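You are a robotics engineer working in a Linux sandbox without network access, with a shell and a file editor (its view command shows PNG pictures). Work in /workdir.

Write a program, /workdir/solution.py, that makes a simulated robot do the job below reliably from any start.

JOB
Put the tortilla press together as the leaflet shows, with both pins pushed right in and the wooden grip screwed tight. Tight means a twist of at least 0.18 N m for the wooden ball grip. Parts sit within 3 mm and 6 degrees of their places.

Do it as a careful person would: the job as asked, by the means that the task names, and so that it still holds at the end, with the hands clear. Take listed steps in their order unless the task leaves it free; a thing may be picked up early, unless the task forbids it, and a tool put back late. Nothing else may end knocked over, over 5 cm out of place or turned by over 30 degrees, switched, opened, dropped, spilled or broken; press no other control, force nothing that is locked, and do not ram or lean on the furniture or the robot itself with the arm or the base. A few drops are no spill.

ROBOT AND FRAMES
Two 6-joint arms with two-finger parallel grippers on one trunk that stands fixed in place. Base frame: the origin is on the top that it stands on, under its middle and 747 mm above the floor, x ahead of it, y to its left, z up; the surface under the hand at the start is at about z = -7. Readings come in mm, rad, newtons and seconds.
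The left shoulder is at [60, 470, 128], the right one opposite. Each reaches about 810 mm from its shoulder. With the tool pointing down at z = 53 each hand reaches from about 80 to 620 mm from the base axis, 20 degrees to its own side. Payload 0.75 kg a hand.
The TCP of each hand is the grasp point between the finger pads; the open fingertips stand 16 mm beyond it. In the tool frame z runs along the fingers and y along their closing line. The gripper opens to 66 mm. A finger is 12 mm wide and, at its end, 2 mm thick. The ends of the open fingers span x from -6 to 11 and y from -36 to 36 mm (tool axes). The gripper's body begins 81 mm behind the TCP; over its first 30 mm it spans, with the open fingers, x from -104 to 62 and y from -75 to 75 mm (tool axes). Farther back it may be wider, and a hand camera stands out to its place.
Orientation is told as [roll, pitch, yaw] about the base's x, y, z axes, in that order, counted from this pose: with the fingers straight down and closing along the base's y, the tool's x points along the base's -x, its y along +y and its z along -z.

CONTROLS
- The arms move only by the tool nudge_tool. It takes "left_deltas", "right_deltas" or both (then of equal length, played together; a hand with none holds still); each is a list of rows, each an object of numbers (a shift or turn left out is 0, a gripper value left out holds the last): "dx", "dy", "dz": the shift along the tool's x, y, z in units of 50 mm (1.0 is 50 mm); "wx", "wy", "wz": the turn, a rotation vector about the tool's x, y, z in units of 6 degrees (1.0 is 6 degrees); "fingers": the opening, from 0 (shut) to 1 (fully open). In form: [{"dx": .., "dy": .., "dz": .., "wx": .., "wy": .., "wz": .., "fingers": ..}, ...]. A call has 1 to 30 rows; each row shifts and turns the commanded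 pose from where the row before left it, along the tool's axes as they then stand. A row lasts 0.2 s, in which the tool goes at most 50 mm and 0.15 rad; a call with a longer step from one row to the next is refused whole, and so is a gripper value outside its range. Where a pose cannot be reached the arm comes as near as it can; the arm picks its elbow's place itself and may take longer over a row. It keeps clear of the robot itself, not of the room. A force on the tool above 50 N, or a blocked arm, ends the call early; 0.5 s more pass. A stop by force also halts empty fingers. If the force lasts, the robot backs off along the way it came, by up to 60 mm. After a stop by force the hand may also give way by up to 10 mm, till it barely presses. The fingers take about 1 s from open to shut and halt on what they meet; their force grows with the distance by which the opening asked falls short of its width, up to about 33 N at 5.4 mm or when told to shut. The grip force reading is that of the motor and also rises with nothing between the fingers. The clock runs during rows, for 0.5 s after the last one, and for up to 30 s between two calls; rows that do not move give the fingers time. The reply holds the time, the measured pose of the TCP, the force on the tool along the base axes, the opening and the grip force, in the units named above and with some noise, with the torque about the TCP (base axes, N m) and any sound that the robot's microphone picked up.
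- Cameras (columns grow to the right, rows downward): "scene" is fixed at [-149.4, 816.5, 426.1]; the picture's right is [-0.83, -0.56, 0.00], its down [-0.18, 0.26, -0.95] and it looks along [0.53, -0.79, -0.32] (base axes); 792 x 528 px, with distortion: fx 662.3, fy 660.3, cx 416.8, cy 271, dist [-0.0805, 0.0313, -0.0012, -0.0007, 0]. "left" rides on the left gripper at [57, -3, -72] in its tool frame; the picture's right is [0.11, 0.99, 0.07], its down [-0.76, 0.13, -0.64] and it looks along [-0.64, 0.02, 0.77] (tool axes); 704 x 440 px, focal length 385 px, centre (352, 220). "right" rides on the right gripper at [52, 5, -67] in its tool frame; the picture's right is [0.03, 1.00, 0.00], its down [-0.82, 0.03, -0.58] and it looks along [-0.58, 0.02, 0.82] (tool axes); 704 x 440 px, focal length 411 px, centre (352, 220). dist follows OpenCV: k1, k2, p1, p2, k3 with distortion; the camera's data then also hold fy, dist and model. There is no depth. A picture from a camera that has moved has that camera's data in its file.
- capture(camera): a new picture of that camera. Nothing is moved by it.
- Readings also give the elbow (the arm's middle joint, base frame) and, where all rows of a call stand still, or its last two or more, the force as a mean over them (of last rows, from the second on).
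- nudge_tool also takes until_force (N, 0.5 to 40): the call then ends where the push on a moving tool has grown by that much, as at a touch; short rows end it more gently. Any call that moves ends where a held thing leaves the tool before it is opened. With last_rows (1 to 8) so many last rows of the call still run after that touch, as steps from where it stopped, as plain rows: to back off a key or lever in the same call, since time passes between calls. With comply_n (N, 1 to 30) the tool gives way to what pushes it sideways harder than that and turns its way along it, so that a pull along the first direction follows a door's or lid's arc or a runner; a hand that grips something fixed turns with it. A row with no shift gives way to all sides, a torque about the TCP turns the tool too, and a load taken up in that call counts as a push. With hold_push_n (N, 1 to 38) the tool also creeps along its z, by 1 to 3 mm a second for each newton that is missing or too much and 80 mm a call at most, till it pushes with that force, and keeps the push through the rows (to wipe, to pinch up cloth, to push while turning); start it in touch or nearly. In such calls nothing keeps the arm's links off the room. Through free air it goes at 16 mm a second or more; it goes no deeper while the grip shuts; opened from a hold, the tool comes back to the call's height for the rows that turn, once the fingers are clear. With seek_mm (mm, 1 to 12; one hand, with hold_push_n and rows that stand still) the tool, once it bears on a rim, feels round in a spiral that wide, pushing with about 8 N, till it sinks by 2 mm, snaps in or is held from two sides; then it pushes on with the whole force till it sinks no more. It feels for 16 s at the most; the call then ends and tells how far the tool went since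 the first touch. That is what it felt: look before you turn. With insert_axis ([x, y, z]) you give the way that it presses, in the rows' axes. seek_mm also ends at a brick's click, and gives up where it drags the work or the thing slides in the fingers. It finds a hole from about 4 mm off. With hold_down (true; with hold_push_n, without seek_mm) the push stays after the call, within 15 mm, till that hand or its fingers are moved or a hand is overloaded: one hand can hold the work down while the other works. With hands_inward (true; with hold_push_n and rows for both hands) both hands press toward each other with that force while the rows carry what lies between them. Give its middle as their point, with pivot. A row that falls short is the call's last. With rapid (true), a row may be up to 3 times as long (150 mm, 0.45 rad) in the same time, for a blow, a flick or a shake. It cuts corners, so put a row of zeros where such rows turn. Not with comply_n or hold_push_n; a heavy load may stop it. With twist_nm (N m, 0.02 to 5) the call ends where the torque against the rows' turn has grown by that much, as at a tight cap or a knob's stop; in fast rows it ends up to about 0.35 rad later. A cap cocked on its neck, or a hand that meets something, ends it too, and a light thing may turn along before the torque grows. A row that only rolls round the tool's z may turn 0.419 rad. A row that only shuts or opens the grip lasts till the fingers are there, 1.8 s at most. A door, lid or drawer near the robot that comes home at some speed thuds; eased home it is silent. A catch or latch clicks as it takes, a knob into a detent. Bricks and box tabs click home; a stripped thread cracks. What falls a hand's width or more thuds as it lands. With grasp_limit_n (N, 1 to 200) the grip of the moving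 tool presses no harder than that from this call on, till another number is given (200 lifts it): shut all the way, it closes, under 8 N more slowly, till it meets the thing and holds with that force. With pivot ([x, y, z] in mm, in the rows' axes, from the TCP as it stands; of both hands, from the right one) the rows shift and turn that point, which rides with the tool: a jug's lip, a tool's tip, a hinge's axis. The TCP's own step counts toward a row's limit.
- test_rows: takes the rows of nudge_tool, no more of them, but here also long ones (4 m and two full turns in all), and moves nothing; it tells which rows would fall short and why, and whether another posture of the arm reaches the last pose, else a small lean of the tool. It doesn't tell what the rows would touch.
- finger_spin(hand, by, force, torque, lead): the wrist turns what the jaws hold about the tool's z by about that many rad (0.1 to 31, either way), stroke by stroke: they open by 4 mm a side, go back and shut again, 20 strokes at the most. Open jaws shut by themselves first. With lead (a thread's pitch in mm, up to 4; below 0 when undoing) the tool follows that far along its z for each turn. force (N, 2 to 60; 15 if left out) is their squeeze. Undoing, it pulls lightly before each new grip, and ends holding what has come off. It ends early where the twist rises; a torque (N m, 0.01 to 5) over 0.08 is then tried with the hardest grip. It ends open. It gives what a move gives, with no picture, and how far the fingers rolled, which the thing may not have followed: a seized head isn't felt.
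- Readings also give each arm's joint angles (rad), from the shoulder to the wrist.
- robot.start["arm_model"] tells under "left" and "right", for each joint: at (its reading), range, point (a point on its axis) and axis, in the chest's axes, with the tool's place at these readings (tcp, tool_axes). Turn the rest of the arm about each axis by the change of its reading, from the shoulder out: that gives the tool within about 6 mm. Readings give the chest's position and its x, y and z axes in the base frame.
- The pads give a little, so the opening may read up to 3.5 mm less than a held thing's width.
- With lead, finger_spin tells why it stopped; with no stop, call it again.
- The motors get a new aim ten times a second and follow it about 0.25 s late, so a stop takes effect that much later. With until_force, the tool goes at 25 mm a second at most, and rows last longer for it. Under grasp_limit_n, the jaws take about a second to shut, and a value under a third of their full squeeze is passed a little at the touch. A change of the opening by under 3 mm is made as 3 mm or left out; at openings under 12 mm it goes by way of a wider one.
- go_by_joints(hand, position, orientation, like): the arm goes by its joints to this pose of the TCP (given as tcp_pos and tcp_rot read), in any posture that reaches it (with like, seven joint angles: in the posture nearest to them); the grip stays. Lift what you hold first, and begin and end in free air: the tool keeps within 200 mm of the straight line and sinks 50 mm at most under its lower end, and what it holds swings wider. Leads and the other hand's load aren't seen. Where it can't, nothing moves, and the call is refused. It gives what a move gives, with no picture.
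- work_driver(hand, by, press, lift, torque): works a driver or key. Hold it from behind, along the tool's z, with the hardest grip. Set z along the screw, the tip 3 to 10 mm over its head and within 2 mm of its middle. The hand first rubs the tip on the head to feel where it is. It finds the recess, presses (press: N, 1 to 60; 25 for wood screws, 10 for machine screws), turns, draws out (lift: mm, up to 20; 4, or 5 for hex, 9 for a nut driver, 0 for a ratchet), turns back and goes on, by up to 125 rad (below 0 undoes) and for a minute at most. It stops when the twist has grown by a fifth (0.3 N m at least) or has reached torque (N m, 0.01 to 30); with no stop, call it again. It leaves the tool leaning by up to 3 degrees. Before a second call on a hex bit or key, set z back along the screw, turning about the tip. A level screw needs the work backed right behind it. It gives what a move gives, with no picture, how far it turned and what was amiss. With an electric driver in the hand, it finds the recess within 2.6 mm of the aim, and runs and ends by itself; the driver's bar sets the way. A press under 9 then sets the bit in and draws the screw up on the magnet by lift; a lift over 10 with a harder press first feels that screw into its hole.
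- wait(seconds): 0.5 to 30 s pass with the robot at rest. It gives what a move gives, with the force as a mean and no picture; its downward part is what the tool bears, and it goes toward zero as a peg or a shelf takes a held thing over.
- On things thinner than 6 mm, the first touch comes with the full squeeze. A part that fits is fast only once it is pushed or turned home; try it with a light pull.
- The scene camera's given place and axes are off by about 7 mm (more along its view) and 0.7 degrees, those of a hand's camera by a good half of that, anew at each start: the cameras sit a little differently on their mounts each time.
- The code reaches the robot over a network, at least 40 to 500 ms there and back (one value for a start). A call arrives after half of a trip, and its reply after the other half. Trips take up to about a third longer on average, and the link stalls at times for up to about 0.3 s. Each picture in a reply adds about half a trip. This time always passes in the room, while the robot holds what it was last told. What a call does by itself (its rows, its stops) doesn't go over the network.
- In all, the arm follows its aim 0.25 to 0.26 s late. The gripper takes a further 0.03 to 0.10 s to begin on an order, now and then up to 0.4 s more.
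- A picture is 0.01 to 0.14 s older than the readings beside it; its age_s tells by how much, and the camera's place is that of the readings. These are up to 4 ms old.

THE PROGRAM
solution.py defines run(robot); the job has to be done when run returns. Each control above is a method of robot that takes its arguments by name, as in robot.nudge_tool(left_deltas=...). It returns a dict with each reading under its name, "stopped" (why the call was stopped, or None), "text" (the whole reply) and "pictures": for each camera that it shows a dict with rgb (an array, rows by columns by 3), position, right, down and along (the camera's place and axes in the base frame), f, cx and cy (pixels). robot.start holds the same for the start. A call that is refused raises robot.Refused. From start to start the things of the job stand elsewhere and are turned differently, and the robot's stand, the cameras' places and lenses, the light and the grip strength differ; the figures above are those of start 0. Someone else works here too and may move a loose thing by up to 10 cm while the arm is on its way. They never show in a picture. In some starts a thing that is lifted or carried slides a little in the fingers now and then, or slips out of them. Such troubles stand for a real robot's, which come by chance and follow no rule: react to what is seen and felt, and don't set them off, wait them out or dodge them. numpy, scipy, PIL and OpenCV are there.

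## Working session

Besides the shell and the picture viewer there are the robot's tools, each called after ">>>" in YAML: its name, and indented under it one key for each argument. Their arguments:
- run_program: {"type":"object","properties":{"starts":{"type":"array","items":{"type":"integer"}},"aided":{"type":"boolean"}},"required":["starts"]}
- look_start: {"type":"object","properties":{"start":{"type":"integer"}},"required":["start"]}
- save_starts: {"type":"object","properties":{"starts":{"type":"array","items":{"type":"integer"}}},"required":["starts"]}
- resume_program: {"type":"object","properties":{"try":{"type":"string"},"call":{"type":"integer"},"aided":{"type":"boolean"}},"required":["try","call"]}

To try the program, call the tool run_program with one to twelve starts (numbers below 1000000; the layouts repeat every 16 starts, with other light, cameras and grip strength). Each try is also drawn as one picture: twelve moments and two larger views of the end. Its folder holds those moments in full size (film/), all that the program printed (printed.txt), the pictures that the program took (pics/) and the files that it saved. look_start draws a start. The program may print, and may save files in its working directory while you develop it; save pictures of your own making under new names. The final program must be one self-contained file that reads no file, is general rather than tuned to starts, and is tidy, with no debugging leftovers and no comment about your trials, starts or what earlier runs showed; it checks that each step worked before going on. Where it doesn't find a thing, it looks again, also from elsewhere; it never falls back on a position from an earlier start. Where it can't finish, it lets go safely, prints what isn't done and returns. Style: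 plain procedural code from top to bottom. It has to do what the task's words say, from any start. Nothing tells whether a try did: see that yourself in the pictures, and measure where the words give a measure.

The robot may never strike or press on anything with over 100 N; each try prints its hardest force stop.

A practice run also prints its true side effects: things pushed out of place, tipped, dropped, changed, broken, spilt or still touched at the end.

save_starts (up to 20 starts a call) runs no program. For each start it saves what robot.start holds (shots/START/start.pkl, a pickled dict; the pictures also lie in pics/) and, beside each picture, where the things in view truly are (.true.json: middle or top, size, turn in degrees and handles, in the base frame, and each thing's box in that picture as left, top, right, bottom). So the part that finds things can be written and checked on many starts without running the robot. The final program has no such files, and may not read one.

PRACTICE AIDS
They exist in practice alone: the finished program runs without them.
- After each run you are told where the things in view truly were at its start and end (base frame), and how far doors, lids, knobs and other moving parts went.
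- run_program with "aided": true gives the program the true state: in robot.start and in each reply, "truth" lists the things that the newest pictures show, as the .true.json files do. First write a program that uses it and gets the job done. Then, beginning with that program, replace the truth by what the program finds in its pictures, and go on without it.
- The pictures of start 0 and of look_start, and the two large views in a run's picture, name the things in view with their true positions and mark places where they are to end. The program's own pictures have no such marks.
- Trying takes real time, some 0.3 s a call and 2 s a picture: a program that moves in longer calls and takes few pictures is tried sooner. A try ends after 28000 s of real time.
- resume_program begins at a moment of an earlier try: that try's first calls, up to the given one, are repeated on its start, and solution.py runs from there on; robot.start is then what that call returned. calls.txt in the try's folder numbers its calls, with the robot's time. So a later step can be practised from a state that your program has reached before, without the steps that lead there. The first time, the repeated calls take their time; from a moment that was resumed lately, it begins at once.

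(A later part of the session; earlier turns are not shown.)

```bash
cd /workdir; wc -l dev/p*.py; cat dev/p1_core.py
```

```text
  563 dev/p1_core.py
  131 dev/p2_find.py
  225 dev/p3_move.py
   77 dev/p4_look.py
  274 dev/p5_take.py
  155 dev/p6_slide.py
  118 dev/p7_pins.py
   95 dev/p8_grip.py
   88 dev/p9_run.py
   98 dev/probe_lib.py
 1824 total
"""Puts the tortilla press together: top plate, pin, lever, pin, ball grip.

Edge models of the parts are fitted to the pictures of the hand cameras. One Kalman filter
holds the poses of the parts, their size and the errors of both arms and cameras.
Lengths are in mm and angles in rad; a pose is a 4 x 4 matrix in the robot's base frame.
"""
from itertools import product

import cv2
import numpy as np
from scipy.ndimage import maximum_filter
from scipy.spatial import ConvexHull
from scipy.spatial.transform import Rotation

X, Y, Z = np.eye(3)
ZERO = np.zeros(3)
DEG = np.pi / 180
HANDS = ("left", "right")
OTHER = {"left": "right", "right": "left"}
SIDE = {"left": 1, "right": -1}
PINS = ("first pin", "second pin")
PARTS = ("base", "plate", "lever", "grip") + PINS
STEPS = ("plate", "first pin", "lever", "second pin", "grip")
OWNER = {"base": "right", "plate": "left", "lever": "right", "grip": "left",
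         "first pin": "right", "second pin": "right"}
ATTEMPTS = 4

W = {}  # all that the program knows at the moment; filled by begin()


class Setback(Exception):
    """A step hasn't worked, and has to be begun anew."""


# ---------------------------------------------------------------- poses

def unit(v):
    return v / (np.linalg.norm(v, axis=-1, keepdims=True) + 1e-12)


def length(v):
    return float(np.linalg.norm(v))


def wrap(angle):
    return (angle + np.pi) % (2 * np.pi) - np.pi


def heading(v):
    return np.arctan2(v[1], v[0])


def pose(shift=ZERO, rotation=ZERO):
    T = np.eye(4)
    T[:3, :3] = cv2.Rodrigues(np.array(rotation, float))[0]
    T[:3, 3] = shift
    return T


def turn(rotation):
    return pose(ZERO, rotation)


def inv(T):
    return np.linalg.inv(T)


def apply(T, points):
    return np.asarray(points) @ T[:3, :3].T + T[:3, 3]


def rotation_of(T):
    return Rotation.from_matrix(T[:3, :3]).as_rotvec()


def raised(T, height):
    return pose(height * Z) @ T


# ---------------------------------------------------------------- shapes of the parts
# A solid is (edges, planes). An edge row holds a point, its tangent, and for the contour of a
# round body its signed radius and taper. A plane row holds an outward normal and an offset.

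def spread(a, b, gap):
    count = max(2, round(abs(b - a) / gap))
    return a + (b - a) * (np.arange(count) + 0.5) / count


def line(a, b, gap):
    a, b = np.array(a, float), np.array(b, float)
    return np.array([[*(a + t * (b - a)), *unit(b - a), 0, 0]
                     for t in spread(0, 1, gap / length(b - a))])


def box(low, high, gap=3.0):
    low, high = np.array(low, float), np.array(high, float)
    corners = [np.where([i & 1, i & 2, i & 4], high, low) for i in range(8)]
    edges = [line(corners[i], corners[i | bit], gap)
             for i in range(8) for bit in (1, 2, 4) if not i & bit]
    return np.vstack(edges), np.vstack([np.c_[np.eye(3), high], np.c_[-np.eye(3), -low]])


def ring(axis, centre, radius, gap=2.0):
    angles = spread(0, 2 * np.pi, gap / radius)[:, None]
    out = np.cos(angles) * np.roll(axis, 1) + np.sin(angles) * np.roll(axis, 2)
    return np.c_[centre + radius * out, np.cross(axis, out), 0 * out[:, :2]], np.zeros((0, 4))


def cone(axis, centre, ends, radii, gap=2.0, rims=(0, 1)):
    centre = np.array(centre, float)
    taper = (radii[1] - radii[0]) / (ends[1] - ends[0])
    edges = [ring(axis, centre + axis * ends[i], radii[i], gap)[0] for i in rims]
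    edges += [[[*(centre + axis * t), *axis, side * (radii[0] + taper * (t - ends[0])), taper]]
              for t in spread(*ends, gap) for side in (1, -1)]
    facets = 48 if radii[0] > 30 else 16
    normals = ring(axis, ZERO, 1.0, 2 * np.pi / facets)[0][:, :3] - taper * axis
    offsets = normals @ (centre + axis * ends[0]) + radii[0] * np.cos(np.pi / facets)
    lids = [[*axis, centre @ axis + ends[1]], [*-axis, -centre @ axis - ends[0]]]
    return np.vstack(edges), np.vstack([np.c_[normals, offsets] / np.hypot(1, taper), lids])


def shape(*solids):
    return {"edges": np.vstack([edges for edges, _ in solids]),
            "hulls": [planes for _, planes in solids if len(planes)]}


# The base's y runs from its tall ears to its low ears; the pins go in from its +x side.
LOW_HINGE = np.array([0, 97.2, 28.6])
TALL_HINGE = np.array([0, -97.3, 53.6])
EAR_FACE = 23.1
KNUCKLE = np.array([0, 97.3, 8.9])
STUD_TOP = np.array([0, 201.9, 16.0])
PIN_TIP = np.array([54.1, 0, 0])
PIN_SHOULDER = 9.1
BOSS_TOP = 5.3
HINGE = {"plate": LOW_HINGE, "lever": TALL_HINGE, "first pin": LOW_HINGE, "second pin": TALL_HINGE}


def base_shape():
    solids = [cone(Z, ZERO, (11.5, 18.7), (81, 81), 5),
              box((-22.8, 70, 10.2), (22.8, 111.8, 17.6)),
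              box((-22.8, -111.8, 10.2), (22.8, -70, 17.6)),
              box((-14, 107.2, 16), (14, 111.3, 28.3)),
              box((-9.2, -111.4, 16), (9.2, -107.5, 53.2))]
    for hinge, inner in ((LOW_HINGE, 13.5), (TALL_HINGE, 8.7)):
        for a, b in ((inner, EAR_FACE), (-EAR_FACE, -inner)):
            edges, planes = cone(X, hinge, (a, b), (8.75, 8.75))
            solids.append((edges[edges[:, 2] > hinge[2] - 0.01], planes))
            edges, planes = box((a, hinge[1] - 8.75, 16), (b, hinge[1] + 8.75, hinge[2]), 2.5)
            solids.append((edges[edges[:, 5] > 0.5], planes))
        solids += [ring(X, hinge + x * X, 4.25, 1.2) for x in (EAR_FACE, inner)]
        solids.append(cone(X, hinge, (-25.3, -EAR_FACE), (7.1, 7.1), rims=(0,)))
    return shape(*solids)


PIN_SHAPE = shape(cone(X, ZERO, (-9.1, -7.6), (7.6, 8.88), 1.5, rims=(0,)),
                  cone(X, ZERO, (-7.6, PIN_SHOULDER), (8.88, 8.88), 1.5, rims=(1,)),
                  cone(X, ZERO, (PIN_SHOULDER, 50.5), (3.05, 3.05), rims=()),
                  cone(X, ZERO, (50.5, PIN_TIP[0]), (3.05, 1.1), 1.2, rims=(1,)))
SHAPES = {
    "base": base_shape(),
    "plate": shape(cone(Z, ZERO, (0, 4.2), (79, 79), 5, rims=(1,)),
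                   cone(Z, ZERO, (4.2, 6.8), (79, 76.4), 5, rims=(1,)),
                   box((-5.6, -65.7, 6.8), (5.6, 71.1, 24.2), 4),
                   box((-12, 67.6, 3.8), (12, 92, 14.2)),
                   cone(X, KNUCKLE, (-12.2, 12.2), (8.7, 8.7)),
                   ring(X, KNUCKLE + 12.2 * X, 4.1, 1.5), ring(X, KNUCKLE - 12.2 * X, 4.1, 1.5)),
    "lever": shape(box((-6.6, 5, -8.6), (6.6, 193, 4.3), 5),
                   cone(X, ZERO, (-7.6, 7.6), (8.7, 8.7)),
                   ring(X, 7.6 * X, 4.1, 1.5), ring(X, -7.6 * X, 4.1, 1.5),
                   cone(Z, STUD_TOP * Y, (-8.8, BOSS_TOP), (12.2, 12.2)),
                   cone(Z, STUD_TOP * Y, (BOSS_TOP, STUD_TOP[2]), (2.6, 2.6), 1.5)),
    "grip": shape(cone(Z, ZERO, (0, 13.8), (10.2, 10.2), rims=(0,)),
                  cone(Z, ZERO, (13.8, 17.2), (12.2, 15.7), rims=(1,)),
                  cone(Z, ZERO, (17.2, 31), (15.7, 15.7), rims=()),
                  cone(Z, ZERO, (31, 34.6), (15.7, 13))),
    "first pin": PIN_SHAPE,
    "second pin": PIN_SHAPE,
}

# One finger in the tool's axes, with y counted outward from its pad.
FINGER_EDGES = np.vstack([line((-2.6, 0.3, 13), (-14.7, 3.6, -21.7), 1.5),
                          line((-0.6, 0, 16.3), (5.7, 0, 16.5), 0.7),
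                          line((9.3, 2.7, 13.3), (15, 15, -15.3), 1.3)])
FINGER_BODIES = (np.array([(-1.4, 0, 16.3), (6.5, 0, 16.5), (7, 1.5, 16), (-26, 6.6, -54),
                           (16.4, 17.8, -22), (16.4, 4, -22), (16, 24, -30), (-26, 34, -54)]),
                 np.array([(16, 6, -30), (16, 24, -30), (10, 32, -40), (-10, 44, -54),
                           (-24, 8, -54), (18, 26, -50), (18, 7, -50)]))
HAND_BODY = box((-104, -75, -130), (62, 75, -81), 25)


def both_fingers(points, opening):
    return [(points + opening / 2 * Y) * [1, side, 1] for side in (1, -1)]


def outline(edges, eye):
    """The points and tangents of the edges, with the contours as they appear from eye."""
    points, tangents = edges[:, :3].copy(), edges[:, 3:6].copy()
    real = np.ones(len(edges), bool)
    i = np.flatnonzero(edges[:, 6])
    axis, radius, taper = tangents[i], edges[i, 6:7], edges[i, 7:8]
    along = ((eye - points[i]) * axis).sum(1, keepdims=True)
    across = eye - points[i] - along * axis
    cos = (abs(radius) + taper * along) / (np.linalg.norm(across, axis=1, keepdims=True) + 1e-9)
    real[i] = abs(cos[:, 0]) < 0.98
    cos, across = cos.clip(-1, 1), unit(across)
    out = cos * across + np.sign(radius) * np.sqrt(1 - cos ** 2) * np.cross(axis, across)
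    points[i] += abs(radius) * out
    tangents[i] = axis + taper * out
    return points[real], tangents[real]


def hidden(hulls, eye, points, grow=-0.15):
    """Which points lie in or behind one of the convex hulls."""
    result = np.zeros(len(points), bool)
    for planes in hulls:
        rate = (points - eye) @ planes[:, :3].T
        rate[abs(rate) < 1e-9] = 1e-9
        t = (planes[:, 3] + grow - planes[:, :3] @ eye) / rate
        enter = np.where(rate < 0, t, 0).max(1, initial=0)
        result |= enter < np.where(rate > 0, t, 1).min(1, initial=1)
    return result


# ---------------------------------------------------------------- the arms

SHOULDER = {hand: np.array([60, 470 * SIDE[hand], 128.0]) for hand in HANDS}
UPPER_ARM = np.array([59.55, 0, 300])
FOREARM = 300.0
HAND_LENGTH = 199.8
JOINT_LOW = np.array([-2.0, -0.8, 0.55, -2.9, 0.25, -2.95])
JOINT_HIGH = np.array([2.0, 1.17, 2.9, 2.9, 2.12, 2.95])
JOINT_SAG = np.array([0, 0.012, 0, 0, 0, 0])
JOINT_LAG = np.array([0.005, 0.0125, 0.0075, 0.004, 0.005, 0.006])


def chain(hand, q):
    """The tool's pose at these joint angles, and each joint's twist about the origin."""
    waist = turn(q[0] * Z)
< truncated lines 280-285 >
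...xes = np.array([T[:3, i] for T, i in joints])
    tool = pose(SHOULDER[hand]) @ wrist @ pose(HAND_LENGTH * Z, q[5] * Z)
    return tool, np.c_[np.cross(points, axes), axes].T


def solve_arm(hand, tool):
    """The joint angles for this pose; out of reach they leave the elbow straight."""
    wrist = apply(tool, -HAND_LENGTH * Z) - SHOULDER[hand]
    upper, crook = length(UPPER_ARM), np.arctan2(UPPER_ARM[0], UPPER_ARM[2])
    cos = (wrist @ wrist - upper ** 2 - FOREARM ** 2) / (2 * upper * FOREARM)
    bend = np.arccos(np.clip(cos, -1, 1))
    lean = (np.arctan2(length(wrist[:2]), wrist[2]) - crook
            - np.arctan2(FOREARM * np.sin(bend), upper + FOREARM * np.cos(bend)))
    M = (turn(heading(wrist) * Z) @ turn((lean + bend + crook) * Y)).T @ tool
    return np.array([heading(wrist), lean, bend + crook, np.arctan2(M[1, 2], M[0, 2]),
                     np.arccos(np.clip(M[2, 2], -1, 1)), np.arctan2(M[2, 1], -M[2, 0])])


def joints_for(hand, goal):
    """The joint readings at which the tool truly is at goal."""
    est = W["est"]
    return solve_arm(hand, inv(est[hand + " foot"]) @ goal @ inv(est[hand])) - est[hand + " joints"]


def joint_margin(hand, *goals):
    q = np.array([joints_for(hand, goal) for goal in goals])
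    return min((q - JOINT_LOW).min(), (JOINT_HIGH - q).min())


# ---------------------------------------------------------------- the filter

NODES = [hand + end for hand in HANDS for end in (" foot", " joints", "", " camera")] + list(PARTS)
SLOT = {name: slice(6 * i, 6 * i + 6) for i, name in enumerate(NODES)}
STATES = 6 * len(NODES) + 1  # the last one is the size of the parts
WANDER = np.array([1.0, 1.0, 1.0, 0.004, 0.004, 0.004])  # what the joint offsets don't explain


def size():
    return W["est"]["size"]


def place(name, est, joints):
    """The pose of a node, and how each of the filter's states would twist it."""
    if name in HANDS:
        foot, basis = place(name + " foot", est, joints)
        tool, basis[:, SLOT[name + " joints"]] = chain(name, joints[name] + est[name + " joints"])
        T = foot @ tool
    elif W["parent"].get(name):
        T, basis = place(W["parent"][name], est, joints)
    else:
        T, basis = np.eye(4), np.zeros((6, STATES))
    T = T @ est[name]
    R = T[:3, :3]
    basis[:, SLOT[name]] = np.block([[R, np.cross(T[:3, 3], R.T).T], [0 * R, R]])
    return T, basis


def where(name):
    return place(name, W["est"], W["joints"])[0]


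def spot(name, point):
    """Where a point of a part's model is."""
    return apply(where(name), size() * np.array(point))


def corrected(est, change):
    new = {"size": est["size"] * (1 + change[-1])}
    for name in est.keys() - {"size"}:
        step = change[SLOT[name]]
        new[name] = est[name] + step if est[name].ndim == 1 else est[name] @ pose(step[:3], step[3:])
    return new


def loosen(name, shift, rotation):
    """Makes a pose less certain, along and about its own axes."""
    W["cov"][SLOT[name], SLOT[name]] += np.diag(np.r_[shift + ZERO, rotation + ZERO] ** 2)


def assume(name, value, shift, rotation, parent=None):
    W["est"][name], W["parent"][name] = value, parent
    W["cov"][SLOT[name], :] = W["cov"][:, SLOT[name]] = 0
    loosen(name, shift, rotation)


def attach(name, parent):
    """From now on the part rides with parent; with None it lies still."""
    T, before = place(name, W["est"], W["joints"])
    W["est"][name], W["parent"][name] = (inv(where(parent)) @ T if parent else T), parent
    after = place(name, W["est"], W["joints"])[1]
    change = np.eye(STATES)
    change[SLOT[name]] += np.linalg.solve(after[:, SLOT[name]], before - after)
    W["cov"] = change @ W["cov"] @ change.T


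def weigh(jacobian, misfit, weight):
    """The change of the states, and their covariance, after these measurements."""
    cov = np.linalg.solve(np.eye(STATES) + W["cov"] @ (jacobian.T * weight) @ jacobian, W["cov"])
    return cov @ (jacobian.T @ (weight * misfit)), (cov + cov.T) / 2


def read(reply):
    """Takes in the readings of a reply."""
    W["reply"] = reply
    for hand in HANDS:
        tool = pose(reply[hand + "_tcp_pos"],
                    Rotation.from_euler("xyz", reply[hand + "_tcp_rot"]).as_rotvec())
        q = solve_arm(hand, tool @ turn(np.pi * Y))
        keep = np.exp(-length(q - W["joints"].get(hand, q)) / 0.7 - 0.01)
        W["joints"] = {**W["joints"], hand: q}
        W["est"][hand] = pose(keep * W["est"][hand][:3, 3], keep * rotation_of(W["est"][hand]))
        W["cov"][SLOT[hand], :] *= keep
        W["cov"][:, SLOT[hand]] *= keep
        loosen(hand, *np.split(WANDER * np.sqrt(1 - keep ** 2), 2))
    return reply


def opening(hand):
    return W["reply"][hand + "_opening"]


def begin(robot):
    W.update(robot=robot, est={"size": 1.03}, parent={}, joints={}, colours={}, held={}, fitted=set(),
             cov=np.zeros((STATES, STATES)),
             lead={hand: -JOINT_SAG for hand in HANDS})
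    W["cov"][-1, -1] = 0.04 ** 2
    for hand in HANDS:
        assume(hand + " foot", np.eye(4), 5, 0.003)
        assume(hand + " joints", np.array([0, 0, 0, 0, 0.02, 0]), 0.012, (0.035, 0.035, 0.045))
        assume(hand, np.eye(4), WANDER[:3], WANDER[3:])
    read(robot.start)
    W["aim"] = dict(W["joints"])
    for hand in HANDS:
        picture = robot.start["pictures"][hand]
        axes = np.array([picture["right"], picture["down"], picture["along"]]).T
        mount = inv(chain(hand, W["joints"][hand])[0]) @ pose(picture["position"], rotation_of(axes))
        assume(hand + " camera", mount, (2.5, 2.5, 5), 0.005, hand)


# ---------------------------------------------------------------- seeing

CONTRASTS = np.array([[1 / 3, 1 / 3, 1 / 3], [-3, 3, 0], [0, 2, -2]], np.float32)
BINS = 8


def project(shot, camera, points):
    local = (points - camera[:3, 3]) @ camera[:3, :3]
    return local[..., :2] / np.maximum(local[..., 2:], 1) * shot["f"] + shot["centre"]


def sample(image, pixels):
    return cv2.remap(image, pixels.astype(np.float32), None, cv2.INTER_LINEAR)


def snap(hand):
    """A new picture of a hand's camera, with its edges worked out."""
    picture = W["robot"].capture(camera=hand)["pictures"][hand]
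    shot = {"hand": hand, "joints": W["joints"], "opening": {h: opening(h) for h in HANDS},
            "f": picture["f"], "centre": np.array([picture["cx"], picture["cy"]]) - 0.5,
            "rgb": cv2.GaussianBlur(np.float32(picture["rgb"]), (0, 0), 0.8), "maps": {}}
    level = 32 * (cv2.GaussianBlur(shot["rgb"], (0, 0), 5) + 14)
    gx = cv2.transform(cv2.Scharr(shot["rgb"], cv2.CV_32F, 1, 0) / level, CONTRASTS)
    gy = cv2.transform(cv2.Scharr(shot["rgb"], cv2.CV_32F, 0, 1) / level, CONTRASTS)
    xx, xy, yy = (np.einsum("ijk,ijk->ij", a, b) for a, b in ((gx, gx), (gx, gy), (gy, gy)))
    clutter = cv2.GaussianBlur(np.sqrt(xx + yy), (0, 0), 4) ** 2
    shot["tensor"] = np.dstack([xx, xy, yy, clutter])
    fingers = np.zeros(xx.shape, np.uint8)
    for body in FINGER_BODIES:
        for points in both_fingers(body, opening(hand)):
            pixels = project(shot, W["est"][hand + " camera"], points)
            cv2.fillConvexPoly(fingers, cv2.convexHull(np.int32(pixels.round())), 1)
    shot["free"] = np.float32(1 - cv2.dilate(fingers, np.ones((9, 9), np.uint8)))
    logs = np.log(cv2.GaussianBlur(shot["rgb"], (0, 0), 1) + 8)
    shot["tint"] = logs[..., ::2] - logs[..., 1:2]
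    return shot


def edge_strength(tensor, nx, ny):
    """The gradient's energy along a normal, and how much like a sharp edge that is (0 to 1)."""
    energy = (tensor[..., 0] * nx * nx + 2 * tensor[..., 1] * nx * ny + tensor[..., 2] * ny * ny).clip(0)
    share = energy / (tensor[..., 0] + tensor[..., 2] + 1e-7)
    return energy, share ** 4 * energy / (energy + tensor[..., 3] + 0.012 ** 2)


def edge_maps(shot, reach, masked):
    """For each direction, how near each pixel is to an edge of that direction."""
    if (reach, masked) not in shot["maps"]:
        if "plain" not in shot["maps"]:
            shot["maps"]["plain"] = [edge_strength(shot["tensor"], float(np.cos(a)), float(np.sin(a)))[1] ** 2
                                     for a in np.arange(BINS) * np.pi / BINS]
        kernel = np.ones((2 * reach - 1, 2 * reach - 1), np.uint8)
        maps = [cv2.dilate(m * shot["free"] if masked else m, kernel) for m in shot["maps"]["plain"]]
        shot["maps"][reach, masked] = np.array([np.pad(cv2.GaussianBlur(m, (0, 0), 0.7 * reach), 1)
                                                for m in maps])
    return shot["maps"][reach, masked]


def edge_score(maps, pixels, normals):
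    """How well each set of pixels lies on edges with these normals."""
    bins = np.rint(np.arctan2(normals[..., 1], normals[..., 0]) * BINS / np.pi).astype(int) % BINS
    columns = (pixels[..., 0] + 1.5).clip(0, maps.shape[2] - 1).astype(int)
    rows = (pixels[..., 1] + 1.5).clip(0, maps.shape[1] - 1).astype(int)
    return maps[bins, rows, columns].mean(-1)


def behind(name, T, eye, points):
    """Which of the points a part with that pose hides from eye."""
    return hidden(SHAPES[name]["hulls"], apply(inv(T), eye) / size(), apply(inv(T), points) / size())


def in_sight(shot, name, est):
    """The edge points of a part that nothing hides, and their tangents, in its own axes."""
    hand, scale = shot["hand"], est["size"]
    if name == hand:
        return (np.vstack(both_fingers(FINGER_EDGES[:, :3], shot["opening"][hand])),
                np.vstack(both_fingers(FINGER_EDGES[:, 3:6], 0)))
    camera = place(hand + " camera", est, shot["joints"])[0]
    T, eye = place(name, est, shot["joints"])[0], camera[:3, 3]
    points, tangents = outline(SHAPES[name]["edges"], apply(inv(T), eye) / scale)
    world = apply(T, points * scale)
    pixels = project(shot, camera, world)
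    seen = np.flatnonzero((sample(shot["free"], pixels[None])[0] > 0.5)
                          & (abs(pixels - shot["centre"]) < shot["centre"] - 3).all(1))
    for other in PARTS:
        if other in est:
            seen = seen[~behind(other, place(other, est, shot["joints"])[0], eye, world[seen])]
    back = inv(place(OTHER[hand], est, shot["joints"])[0])
    hulls = [ConvexHull(finger).equations * [1, 1, 1, -1] for body in FINGER_BODIES
             for finger in both_fingers(body, shot["opening"][OTHER[hand]])]
    seen = seen[~hidden(hulls, apply(back, eye), apply(back, world[seen]), 1.0)]
    return points[seen], tangents[seen]


def predict(shot, name, est, points, tangents):
    """The pixels of these edge points, their normals, and how the states would move the pixels."""
    camera, camera_basis = place(shot["hand"] + " camera", est, shot["joints"])
    T, basis = place(name, est, shot["joints"])
    world = apply(T, points * (est["size"] if name in PARTS else 1))
    pixels = project(shot, camera, world)
    along = unit(project(shot, camera, world + 0.01 * tangents @ T[:3, :3].T) - pixels)
    depth = (world - camera[:3, 3]) @ camera[:3, 2]
    slope = ((shot["f"] * camera[:3, :2].T - (pixels - shot["centre"])[..., None] * camera[:3, 2])
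             / depth[:, None, None])
    motion = np.concatenate([slope, np.cross(world[:, None], slope)], 2) @ (basis - camera_basis)
    if name in PARTS:
        motion[..., -1] = (slope * (world - T[:3, 3])[:, None]).sum(2)
    return pixels, along[:, ::-1] * [1, -1], motion


def nearest_edges(shot, pixels, normals, blur):
    """How far along each normal the likeliest edge lies, how sure that is, and how strong."""
    steps = np.arange(-3 * blur - 1, 3 * blur + 1.1, 0.5)
    tensor = sample(shot["tensor"], pixels[:, None] + steps[:, None] * normals[:, None])
    energy, strength = edge_strength(tensor, normals[:, :1], normals[:, 1:])
    slope = cv2.GaussianBlur(np.sqrt(energy), (5, 1), 1.0)
    before, here, after = slope[:, :-2], slope[:, 1:-1], slope[:, 2:]
    peak = (here > before) & (here >= after)
    offsets = steps[1:-1] + 0.25 * peak * (before - after) / np.minimum(before - 2 * here + after, -1e-9)
    odds = peak * strength[:, 1:-1] ** 2 * np.exp(-0.5 * (offsets / blur) ** 2)
    best = np.arange(len(pixels)), odds.argmax(1)
    return offsets[best], odds[best] / (odds.sum(1) + 0.15), odds[best]


def likely_changes(shot, name, points, tangents, limit):
    """Searches what the filter deems possible, within about limit pixels, for changes that put
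    the model on edges."""
    skip = max(1, len(points) // 130)
    pixels, normals, motion = predict(shot, name, W["est"], points[::skip], tangents[::skip])
    values, vectors = np.linalg.eigh(W["cov"])
    root = vectors * np.sqrt(values.clip(0))
    modes, sizes, directions = np.linalg.svd(motion.reshape(-1, STATES) @ root, full_matrices=False)
    modes, sizes = np.float32(modes[:, :7] * sizes[:7]), sizes[:7] / np.sqrt(len(pixels)) + 1e-6
    if sizes[0] < 1.5:
        return [np.zeros(STATES)]
    random = np.random.default_rng(0)
    kept, width = np.zeros((1, 7)), np.where(sizes > 1.5, np.minimum(1.3, limit / sizes), 0.3)
    for reach in [r for r in (8, 4) if min(sizes[0], limit) > 1.5 * r] + [2, 2, 1]:
        tried = np.repeat(kept, 3000 // len(kept), 0)
        tried = np.vstack([kept, tried + width * random.standard_normal(tried.shape)])
        moved = np.float32(pixels) + (np.float32(tried) @ modes.T).reshape(len(tried), -1, 2)
        score = edge_score(edge_maps(shot, reach, name in PARTS), moved, normals)
        kept = tried[np.argsort(0.002 * (tried ** 2).sum(1) - score)[:60]]
        width = np.minimum(0.7, 0.6 * reach / sizes)
    return [root @ directions[:7].T @ kept[0]] + ([np.zeros(STATES)] if sizes[0] < 8 else [])


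def fit(shot, name, limit=40):
    """Fits a part to a picture. Gives the quality (0 to 1), the new estimates and covariance."""
    best = 0.0, W["est"], W["cov"]
    edges = in_sight(shot, name, W["est"])
    if len(edges[0]) < (50 if name == "base" else 15):
        return best
    for change in likely_changes(shot, name, *edges, limit):
        for step, blur in enumerate((2.5, 2.0, 1.5, 1.5, 1.2, 1.2)):
            est = corrected(W["est"], change)
            if step % 3 == 0:
                edges = in_sight(shot, name, est)
            if len(edges[0]) < 15:
                break
            pixels, normals, motion = predict(shot, name, est, *edges)
            offsets, sure, strength = nearest_edges(shot, pixels, normals, blur)
            jacobian = np.einsum("ij,ijk->ik", normals, motion)
            weight = sure / blur ** 2 * min(0.6, 90 / len(sure))
            change, cov = weigh(jacobian, offsets + jacobian @ change, weight)
        else:
            if strength.mean() > best[0]:
                best = float(strength.mean()), corrected(W["est"], change), cov
    return best


GOOD_FIT = 0.18


def see(shot, name):
    """Updates the filter if the part shows in the picture about where it is thought to be."""
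    quality, est, cov = fit(shot, name)
    if quality > GOOD_FIT:
        W["est"], W["cov"] = est, cov
    return quality > GOOD_FIT
```

```bash
cd /workdir/dev; cat p2_find.py p3_move.py
```

```text
# ---------------------------------------------------------------- finding the parts

GREEN = np.array([-0.7, -0.3])
CELL = 2.5
GRID = np.dstack(np.meshgrid(np.arange(70, 640, CELL), np.arange(-620, 660, CELL), 0, indexing="ij"))
COLOUR = {"base": "not green", "plate": "not green", "lever": "not green", "grip": "wood",
          "first pin": "red", "second pin": "red"}
MIDDLE = {"base": 18 * Z, "plate": 5 * Z, "lever": 105 * Y, "grip": 23 * Z,
          "first pin": ZERO, "second pin": ZERO}
# How a part may rest: its tilt about its y in degrees, the height of its middle over the board,
# and how many of its headings look alike from afar.
RESTS = {"base": [(0, 18, 2)], "plate": [(0, 5, 1)], "lever": [(0, 12, 2), (90, 8, 2), (-90, 8, 2)],
         "first pin": [(0, 10, 1)], "second pin": [(0, 10, 1)],
         "grip": [(0, 21, 1), (180, 10, 1), (75, 14, 8)]}
SLANT = {"base": 0.002, "plate": 0.02, "lever": 0.04, "grip": (0.1, 0.1, 0),
         "first pin": (0, 0.2, 0), "second pin": (0, 0.2, 0)}


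def ground():
    return where("base")[2, 3] if "base" in W["est"] else 4.0


def middle(name):
    return spot(name, MIDDLE[name])


def learn_colours(hand, shots):
    """Notes how grey and the board's green look to this camera."""
    tints = np.vstack([shot["tint"][(shot["free"] > 0) & (shot["rgb"][..., 1] > 50)][::20]
                       for shot in shots])
    greenness = (tints @ GREEN).clip(-0.25, 0.6)
    divide = np.percentile(greenness, (10, 95)).mean()
    for _ in range(6):
        grey = greenness < divide
        divide = 0.55 * np.median(greenness[grey]) + 0.45 * np.median(greenness[~grey])
    W["colours"][hand] = np.median(tints[grey], 0), divide


def coloured(shot, colour):
    grey, divide = W["colours"][shot["hand"]]
    red, blue = np.moveaxis(shot["tint"] - grey, 2, 0)
    if colour == "red":
        return (red > 0.4) & (red - blue > 0.35)
    if colour == "wood":
        return (red > 0.12) & (red - blue > 0.3) & (blue < -0.5 * red)
    return (shot["tint"] @ GREEN > divide) == (colour == "green")


def from_above(shot, image, height):
    """The image as it would lie on a level plane; zero where the camera doesn't see well."""
    camera = place(shot["hand"] + " camera", W["est"], shot["joints"])[0]
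    near = np.linalg.norm(GRID - camera[:3, 3], axis=2) < 1.8 * camera[2, 3] + 30
    return sample(np.float32(image) * shot["free"], project(shot, camera, GRID + height * Z)) * near


def find_board(shots):
    """The green board's middle, with x toward the leaflet, and its half width and length."""
    votes = sum(from_above(shot, coloured(shot, "green") - 0.4, ground()) for shot in shots)
    green = cv2.morphologyEx(np.uint8(votes > 0), cv2.MORPH_OPEN, np.ones((9, 9), np.uint8))
    if green.sum() < 5000:
        raise Setback("the green board isn't in sight")
    centre, sides, angle = cv2.minAreaRect(np.float32(GRID[green > 0][:, :2]))
    across = np.arctan(np.tan((angle + 90 * (sides[0] > sides[1])) * DEG))
    W["board"], W["board size"] = pose((*centre, 0), across * Z), np.sort(sides) / 2


def footprint(name, T, points):
    """Which of the points lie straight below the part when it has that pose."""
    below = points.reshape(-1, 3) * [1, 1, 0] - 200 * Z
    return behind(name, T, T[:3, 3] + 1e5 * Z, below).reshape(points.shape[:-1])


def resting(name, at, yaw, tilt, height):
    return (pose((*at[:2], ground() + height * size()), yaw * Z) @ turn(tilt * DEG * Y)
            @ pose(-size() * MIDDLE[name]))


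def outline_matches(shot, name):
    """Places and turns at which the part's colour and outline show, each with its score."""
    height = ground() + RESTS[name][0][1]
    solid = from_above(shot, coloured(shot, "not green") - 0.5, height)
    colour = cv2.GaussianBlur(from_above(shot, coloured(shot, COLOUR[name]), height), (0, 0), 2)
    allowed = (colour > 0.35) & (apply(inv(W["board"]), GRID)[..., 0] < W["board size"][0] + 12)
    if not allowed.any():
        return []
    half = 54
    cells = CELL * np.dstack(np.mgrid[-half:half + 1, -half:half + 1, 0:1])
    template = np.float32(footprint(name, resting(name, ZERO, 0, 0, 0), cells))
    template = cv2.GaussianBlur(template, (0, 0), 1) - cv2.GaussianBlur(template, (0, 0), 5)
    template /= template.clip(0).sum()
    yaws = [0] if name == "grip" else range(0, 360, 5)
    scores = np.array([cv2.filter2D(solid, -1, cv2.warpAffine(
        template, cv2.getRotationMatrix2D((half, half), yaw, 1), template.shape)) for yaw in yaws])
    scores = (scores + colour * (COLOUR[name] != "not green")) * allowed
    peaks = (scores > 0.3) & (scores == maximum_filter(scores, (7, 17, 17), mode="wrap"))
    return [(scores[k, i, j], GRID[i, j], yaws[k] * DEG, shot) for k, i, j in np.argwhere(peaks)]


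def pick_pose(name, guesses, shots):
    """Tries each guess of a pose, first on its own picture. Keeps the one that the pictures bear out."""
    start = W["est"], W["cov"]
    best = 0, *start
    for guess, own in guesses:
        W["est"], W["cov"] = dict(start[0]), start[1].copy()
        up = abs(guess[2, :3])
        assume(name, guess, 30 - 25 * up, SLANT[name] + 0.2 * up)
        proof = 0
        for shot in [own] + [shot for shot in shots if shot is not own]:
            quality, est, cov = fit(shot, name, 9 if shot is own else 40)
            if quality > GOOD_FIT:
                W["est"], W["cov"] = est, cov
                proof += (quality - 0.8 * GOOD_FIT) * np.sqrt(len(in_sight(shot, name, est)[0]))
            elif shot is own:
                break
        if proof > best[0]:
            best = proof, W["est"], W["cov"]
    proof, W["est"], W["cov"] = best
    return proof > 0


def search(name, shots):
    """Looks for a part anywhere in these pictures."""
    taken = [middle(other) for other in PINS if name in PINS and other != name and other in W["est"]]
    matches = [match for shot in shots for match in outline_matches(shot, name)
               if all(length((match[1] - other)[:2]) > 14 for other in taken)]
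    guesses = [(where(name), shot) for shot in shots if name in W["est"]]
    for _, at, yaw, shot in sorted(matches, key=lambda match: -match[0])[:2 if name == "grip" else 6]:
        for tilt, height, turns in RESTS[name]:
            guesses += [(resting(name, at, yaw + 2 * np.pi * i / turns, tilt, height), shot)
                        for i in range(turns)]
    return pick_pose(name, guesses, shots)
# ---------------------------------------------------------------- moving

PAD = np.array([2.5, 0, 10])  # the point of the tool at which things are held
STIFFNESS = 1000 * np.array([43, 265, 227, 78, 37, 30])  # N mm per rad
FINGERTIP = np.array([0, 0, 16.4])
HAND_BALLS = np.array([(0, 50, -97, 30), (0, -50, -97, 30), (0, 0, -105, 38), (-75, 0, -108, 33),
                       (45, 0, -85, 22), (0, 0, -150, 40), (0, 0, -200, 40)])
FINGER_BALLS = np.array([(2.5, 1, 11, 5), (2, 4, 0, 9), (0, 9, -15, 14), (-2, 16, -35, 20),
                         (-4, 24, -58, 24)])


def hand_of(name):
    """The hand that a part rides with, or None."""
    while name and name not in HANDS:
        name = W["parent"].get(name)
    return name


def tool_for(name, goal):
    """The pose of the hand that puts what it holds, or itself, at goal."""
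    return goal @ inv(where(name)) @ where(hand_of(name))


def part_points(names):
    return np.vstack([np.zeros((0, 3))] + [spot(name, SHAPES[name]["edges"][::4, :3])
                                           for name in names if name in W["est"]])


def obstacles(*but):
    return part_points(name for name in PARTS if name not in but and not hand_of(name))


def arm_balls(hand, tool, width):
    """Centres and radii of balls that cover fingers, hand and forearm; the last is the elbow."""
    q = joints_for(hand, tool)
    elbow = SHOULDER[hand] + apply(turn(q[0] * Z) @ turn(q[1] * Y), UPPER_ARM)
    centres = apply(tool, np.vstack(both_fingers(FINGER_BALLS[:, :3], width) + [HAND_BALLS[:, :3]]))
    forearm = np.linspace(centres[-1], elbow, 6)[1:]
    return (np.vstack([centres, forearm]),
            np.r_[FINGER_BALLS[:, 3], FINGER_BALLS[:, 3], HAND_BALLS[:, 3], [35] * 5])


def gap_to(points, centres, radii):
    """The least gap between the balls and posts that reach up to the points."""
    apart = centres[:, None] - points
    apart[..., 2] = apart[..., 2].clip(0)
    return (np.linalg.norm(apart, axis=2).min(1, initial=999) - radii).min()


def room_for(hand, tool, width=66):
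    """The least gap between an arm and the leaflet, camera pole, wall and other arm."""
    centres, radii = arm_balls(hand, tool, width)
    others, other_radii = arm_balls(OTHER[hand], where(OTHER[hand]), opening(OTHER[hand]))
    gaps = [np.linalg.norm(centres[:, :2], axis=1) - 55, centres[:, 1] + 580,
            (np.linalg.norm(centres[:, None] - others, axis=2) - other_radii).min(1)]
    if "board" in W:
        gaps.append(W["board size"][0] + 25 + 0.35 * centres[:, 2] - apply(inv(W["board"]), centres)[:, 0])
    return (np.array(gaps) - radii).min()


def rows_along(path):
    steps = [inv(a) @ b for a, b in zip(path, path[1:])]
    return [dict(zip(("dx", "dy", "dz", "wx", "wy", "wz"),
                     np.r_[T[:3, 3] / 50, rotation_of(T) / (6 * DEG)].tolist())) for T in steps]


def nudge(hand, rows, **options):
    """Plays the rows. False if they were stopped."""
    for i in range(0, len(rows), 30):
        stopped = read(W["robot"].nudge_tool(**{hand + "_deltas": rows[i:i + 30]}, **options))["stopped"]
        if stopped:
            W["aim"][hand] = W["joints"][hand]
        for holder, (name, width) in W["held"].items():
            if opening(holder) < 0.45 * width:
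                raise Setback(f"the {name} has slipped from the fingers")
        if stopped:
            return False
    return True


def way(hand, q, by, count):
    """Poses of the tool as the joints turn: a straight line if it is short, and never below one."""
    path = [chain(hand, q + t * by)[0] for t in np.linspace(0, 1, count + 1)]
    for T, straight in zip(path, np.linspace(path[0][:3, 3], path[-1][:3, 3], count + 1)):
        T[:3, 3] = straight if abs(by).max() < 0.45 else [*T[:2, 3], max(T[2, 3], straight[2])]
    return path


def move_joints(hand, by, step=30, share=1.0):
    """Turns the joints, each after taking up that share of the lead which its friction asks for."""
    q, old = W["joints"][hand], W["lead"][hand]
    full = np.where(abs(by) > 1e-6, np.sign(by) * JOINT_LAG, old)
    lead = old + share * (full - old)
    count, excess = 0, 2
    while excess > 1:
        count = max(count + 1, int(count * excess))
        path = way(hand, q + JOINT_SAG + lead, by, count)
        excess = max(max(length(T[:3, 3]) / step, length(rotation_of(T)) / 0.11)
                     for T in (inv(a) @ b for a, b in zip(path, path[1:])))
    path = [chain(hand, q + JOINT_SAG + old)[0]] + path[1 if abs(by).max() < 0.03 else 0:]
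    W["aim"][hand] = W["aim"][hand] + lead - old + by
    nudge(hand, rows_along(path))
    went = W["joints"][hand] - q
    lead = np.clip(lead + by - went, -JOINT_LAG, JOINT_LAG)
    W["lead"][hand] = lead + (full - lead) * np.clip(went * np.sign(by) / 0.02, 0, 1)


def move(name, goal, step=30):
    """Moves a hand, or the part that it holds, to goal or as near as the arm reaches."""
    hand = hand_of(name)
    q = joints_for(hand, tool_for(name, goal))
    q += max(0, JOINT_LOW[2] - 0.05 - q[2]) * np.array([0, -0.5, 1, 0, -0.5, 0])
    by = q.clip(JOINT_LOW - 0.05, JOINT_HIGH + 0.05) - W["joints"][hand]
    by[abs(by) < [0.001, 0.001, 0.002, 0.008, 0.008, 0.008]] = 0
    move_joints(hand, by, step)


def guide(name, goal, slack, step):
    """Moves toward goal without straining against errors within slack, in the goal's axes."""
    move(name, goal @ pose((inv(goal) @ where(name))[:3, 3].clip(-slack, slack)), step)


def force(hand):
    return np.array(W["reply"][hand + "_ft_force"])


def levers(hand, point):
    """How a point that rides with the hand moves as each joint turns."""
    twists = chain(hand, W["joints"][hand] + W["est"][hand + " joints"])[1]
    return twists[:3] + np.cross(twists[3:].T, point).T


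def settle(name, goal, point=ZERO, within=1.0, tries=12):
    """Brings a point of a hand or held part to where goal puts it, with the three big joints."""
    hand, landed = hand_of(name), False
    for _ in range(tries):
        here = apply(where(name), point)
        miss = point - apply(inv(goal), here)
        landed = landed or force(hand)[2] > 10
        if landed:
            miss -= min(0, miss @ goal[2, :3]) * goal[2, :3]
        if (abs(miss) < within).all():
            return
        miss[abs(miss) < 0.5 * np.array(within)] = 0
        arms = levers(hand, here)[:, :3]
        by = np.linalg.solve(arms, goal[:3, :3] @ miss)
        by[abs(by) * np.linalg.norm(arms, axis=0) < 0.35 * np.min(within)] = 0
        move_joints(hand, np.r_[0.8 * by / max(1, abs(by).max() / 0.06), ZERO], 2, 0.6)


def bear(hand, push):
    """Winds up the soft joints until the fingers push with about that force."""
    arms = levers(hand, apply(where(hand), PAD))
    move_joints(hand, arms.T @ (push + force(hand)) / STIFFNESS, 6, 0)


def ease(hand):
    """Takes the command back to where the arm is, so that it neither pushes nor springs away."""
    move_joints(hand, (W["joints"][hand] - W["aim"][hand]).clip(-0.2, 0.2), 6, 0)
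    W["lead"][hand] = np.zeros(6)


def travel(name, goal):
    """Goes up, over and down to goal, no higher than it takes to pass clear of everything."""
    hand = hand_of(name)
    ends = [where(hand), tool_for(name, goal)]
    load = apply(inv(ends[0]), part_points(part for part in PARTS if hand_of(part) == hand))
    load = np.vstack([load, *both_fingers(FINGERTIP, opening(hand))])
    posts, plans = obstacles(), []
    for height in (30, 45, 60, 80, 100, 125, 160):
        over = [raised(T, max(0, ground() + height - apply(T, load)[:, 2].min())) for T in ends]
        a, b = (joints_for(hand, T) for T in over)
        gap = min(min(gap_to(posts, apply(T, load), 0), room_for(hand, T, opening(hand)) + 8,
                      gap_to(posts, *arm_balls(hand, T, opening(hand))),
                      apply(T, load)[:, 2].min() - ground() - 10) for T in way(hand, a, b - a, 14))
        plans.append((min(gap, 15) - 0.02 * height, over))
        if gap > 15:
            break
    over = max(plans, key=lambda plan: plan[0])[1]
    if over[0][2, 3] > ends[0][2, 3] + 2:
        move(hand, over[0], 20)
    move(hand, over[1], 22 if len(load) > 2 else 35)
    if over[1][2, 3] > ends[1][2, 3] + 2:
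        move(hand, ends[1], 15)
    W["aim"][hand] = W["joints"][hand] + W["lead"][hand]


def fingers(hand, width, **options):
    nudge(hand, [{"fingers": float(np.clip(width / 66, 0, 1))}, {}], **options)


def view_pose(hand, target, bearing, dip, distance):
    """The tool's pose from which the camera sees target just off the fingertips."""
    eye = W["est"][hand + " camera"][:3, 3] * [1, 0, 1]
    sight = unit(np.array([16, 0, 16]) - eye)
    T = turn(bearing * Z) @ turn((np.arctan2(-sight[0], sight[2]) + dip + np.pi / 2) * Y)
    return pose(target - apply(T, eye + distance * sight)) @ T


def look(hand, target, bearing, dip, distance, room=20):
    """A picture of target, from as near to the wished view as the arm can safely go."""
    changes = [(swing, nod, farther) for swing in range(-180, 180, 15)
               for nod in (0, -12, 12, -24, 24, 36) for farther in (0, -30, 40, 90, 150)
               if 12 * DEG < dip + nod * DEG < 85 * DEG]
    posts = obstacles()
    others, radii = arm_balls(OTHER[hand], where(OTHER[hand]), opening(OTHER[hand]))
    held = [name for name, _ in W["held"].values()]
    for swing, nod, farther in sorted(changes, key=lambda c: length(np.array(c) / (30, 20, 60))):
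        goal = view_pose(hand, target, bearing + swing * DEG, dip + nod * DEG, distance + farther)
        sight = np.linspace((goal @ W["est"][hand + " camera"])[:3, 3], target, 12)[:-3, None]
        if (joint_margin(hand, goal) > 0.03 and goal[2, 3] > ground() + 55 and room_for(hand, goal) > room
                and gap_to(posts, *arm_balls(hand, goal, 66)) > 25
                and (np.linalg.norm(sight - others, axis=2) - radii).min() > 5
                and not any(behind(name, where(name), sight[0, 0], target[None])[0] for name in held)):
            travel(hand, goal)
            break
    if opening(hand) < 60:
        fingers(hand, 66)
    return snap(hand)


def park(hand):
    goal = pose((300, 400 * SIDE[hand], 170), np.pi * Y)
    if length(where(hand)[:3, 3] - goal[:3, 3]) > 30:
        travel(hand, goal)
```

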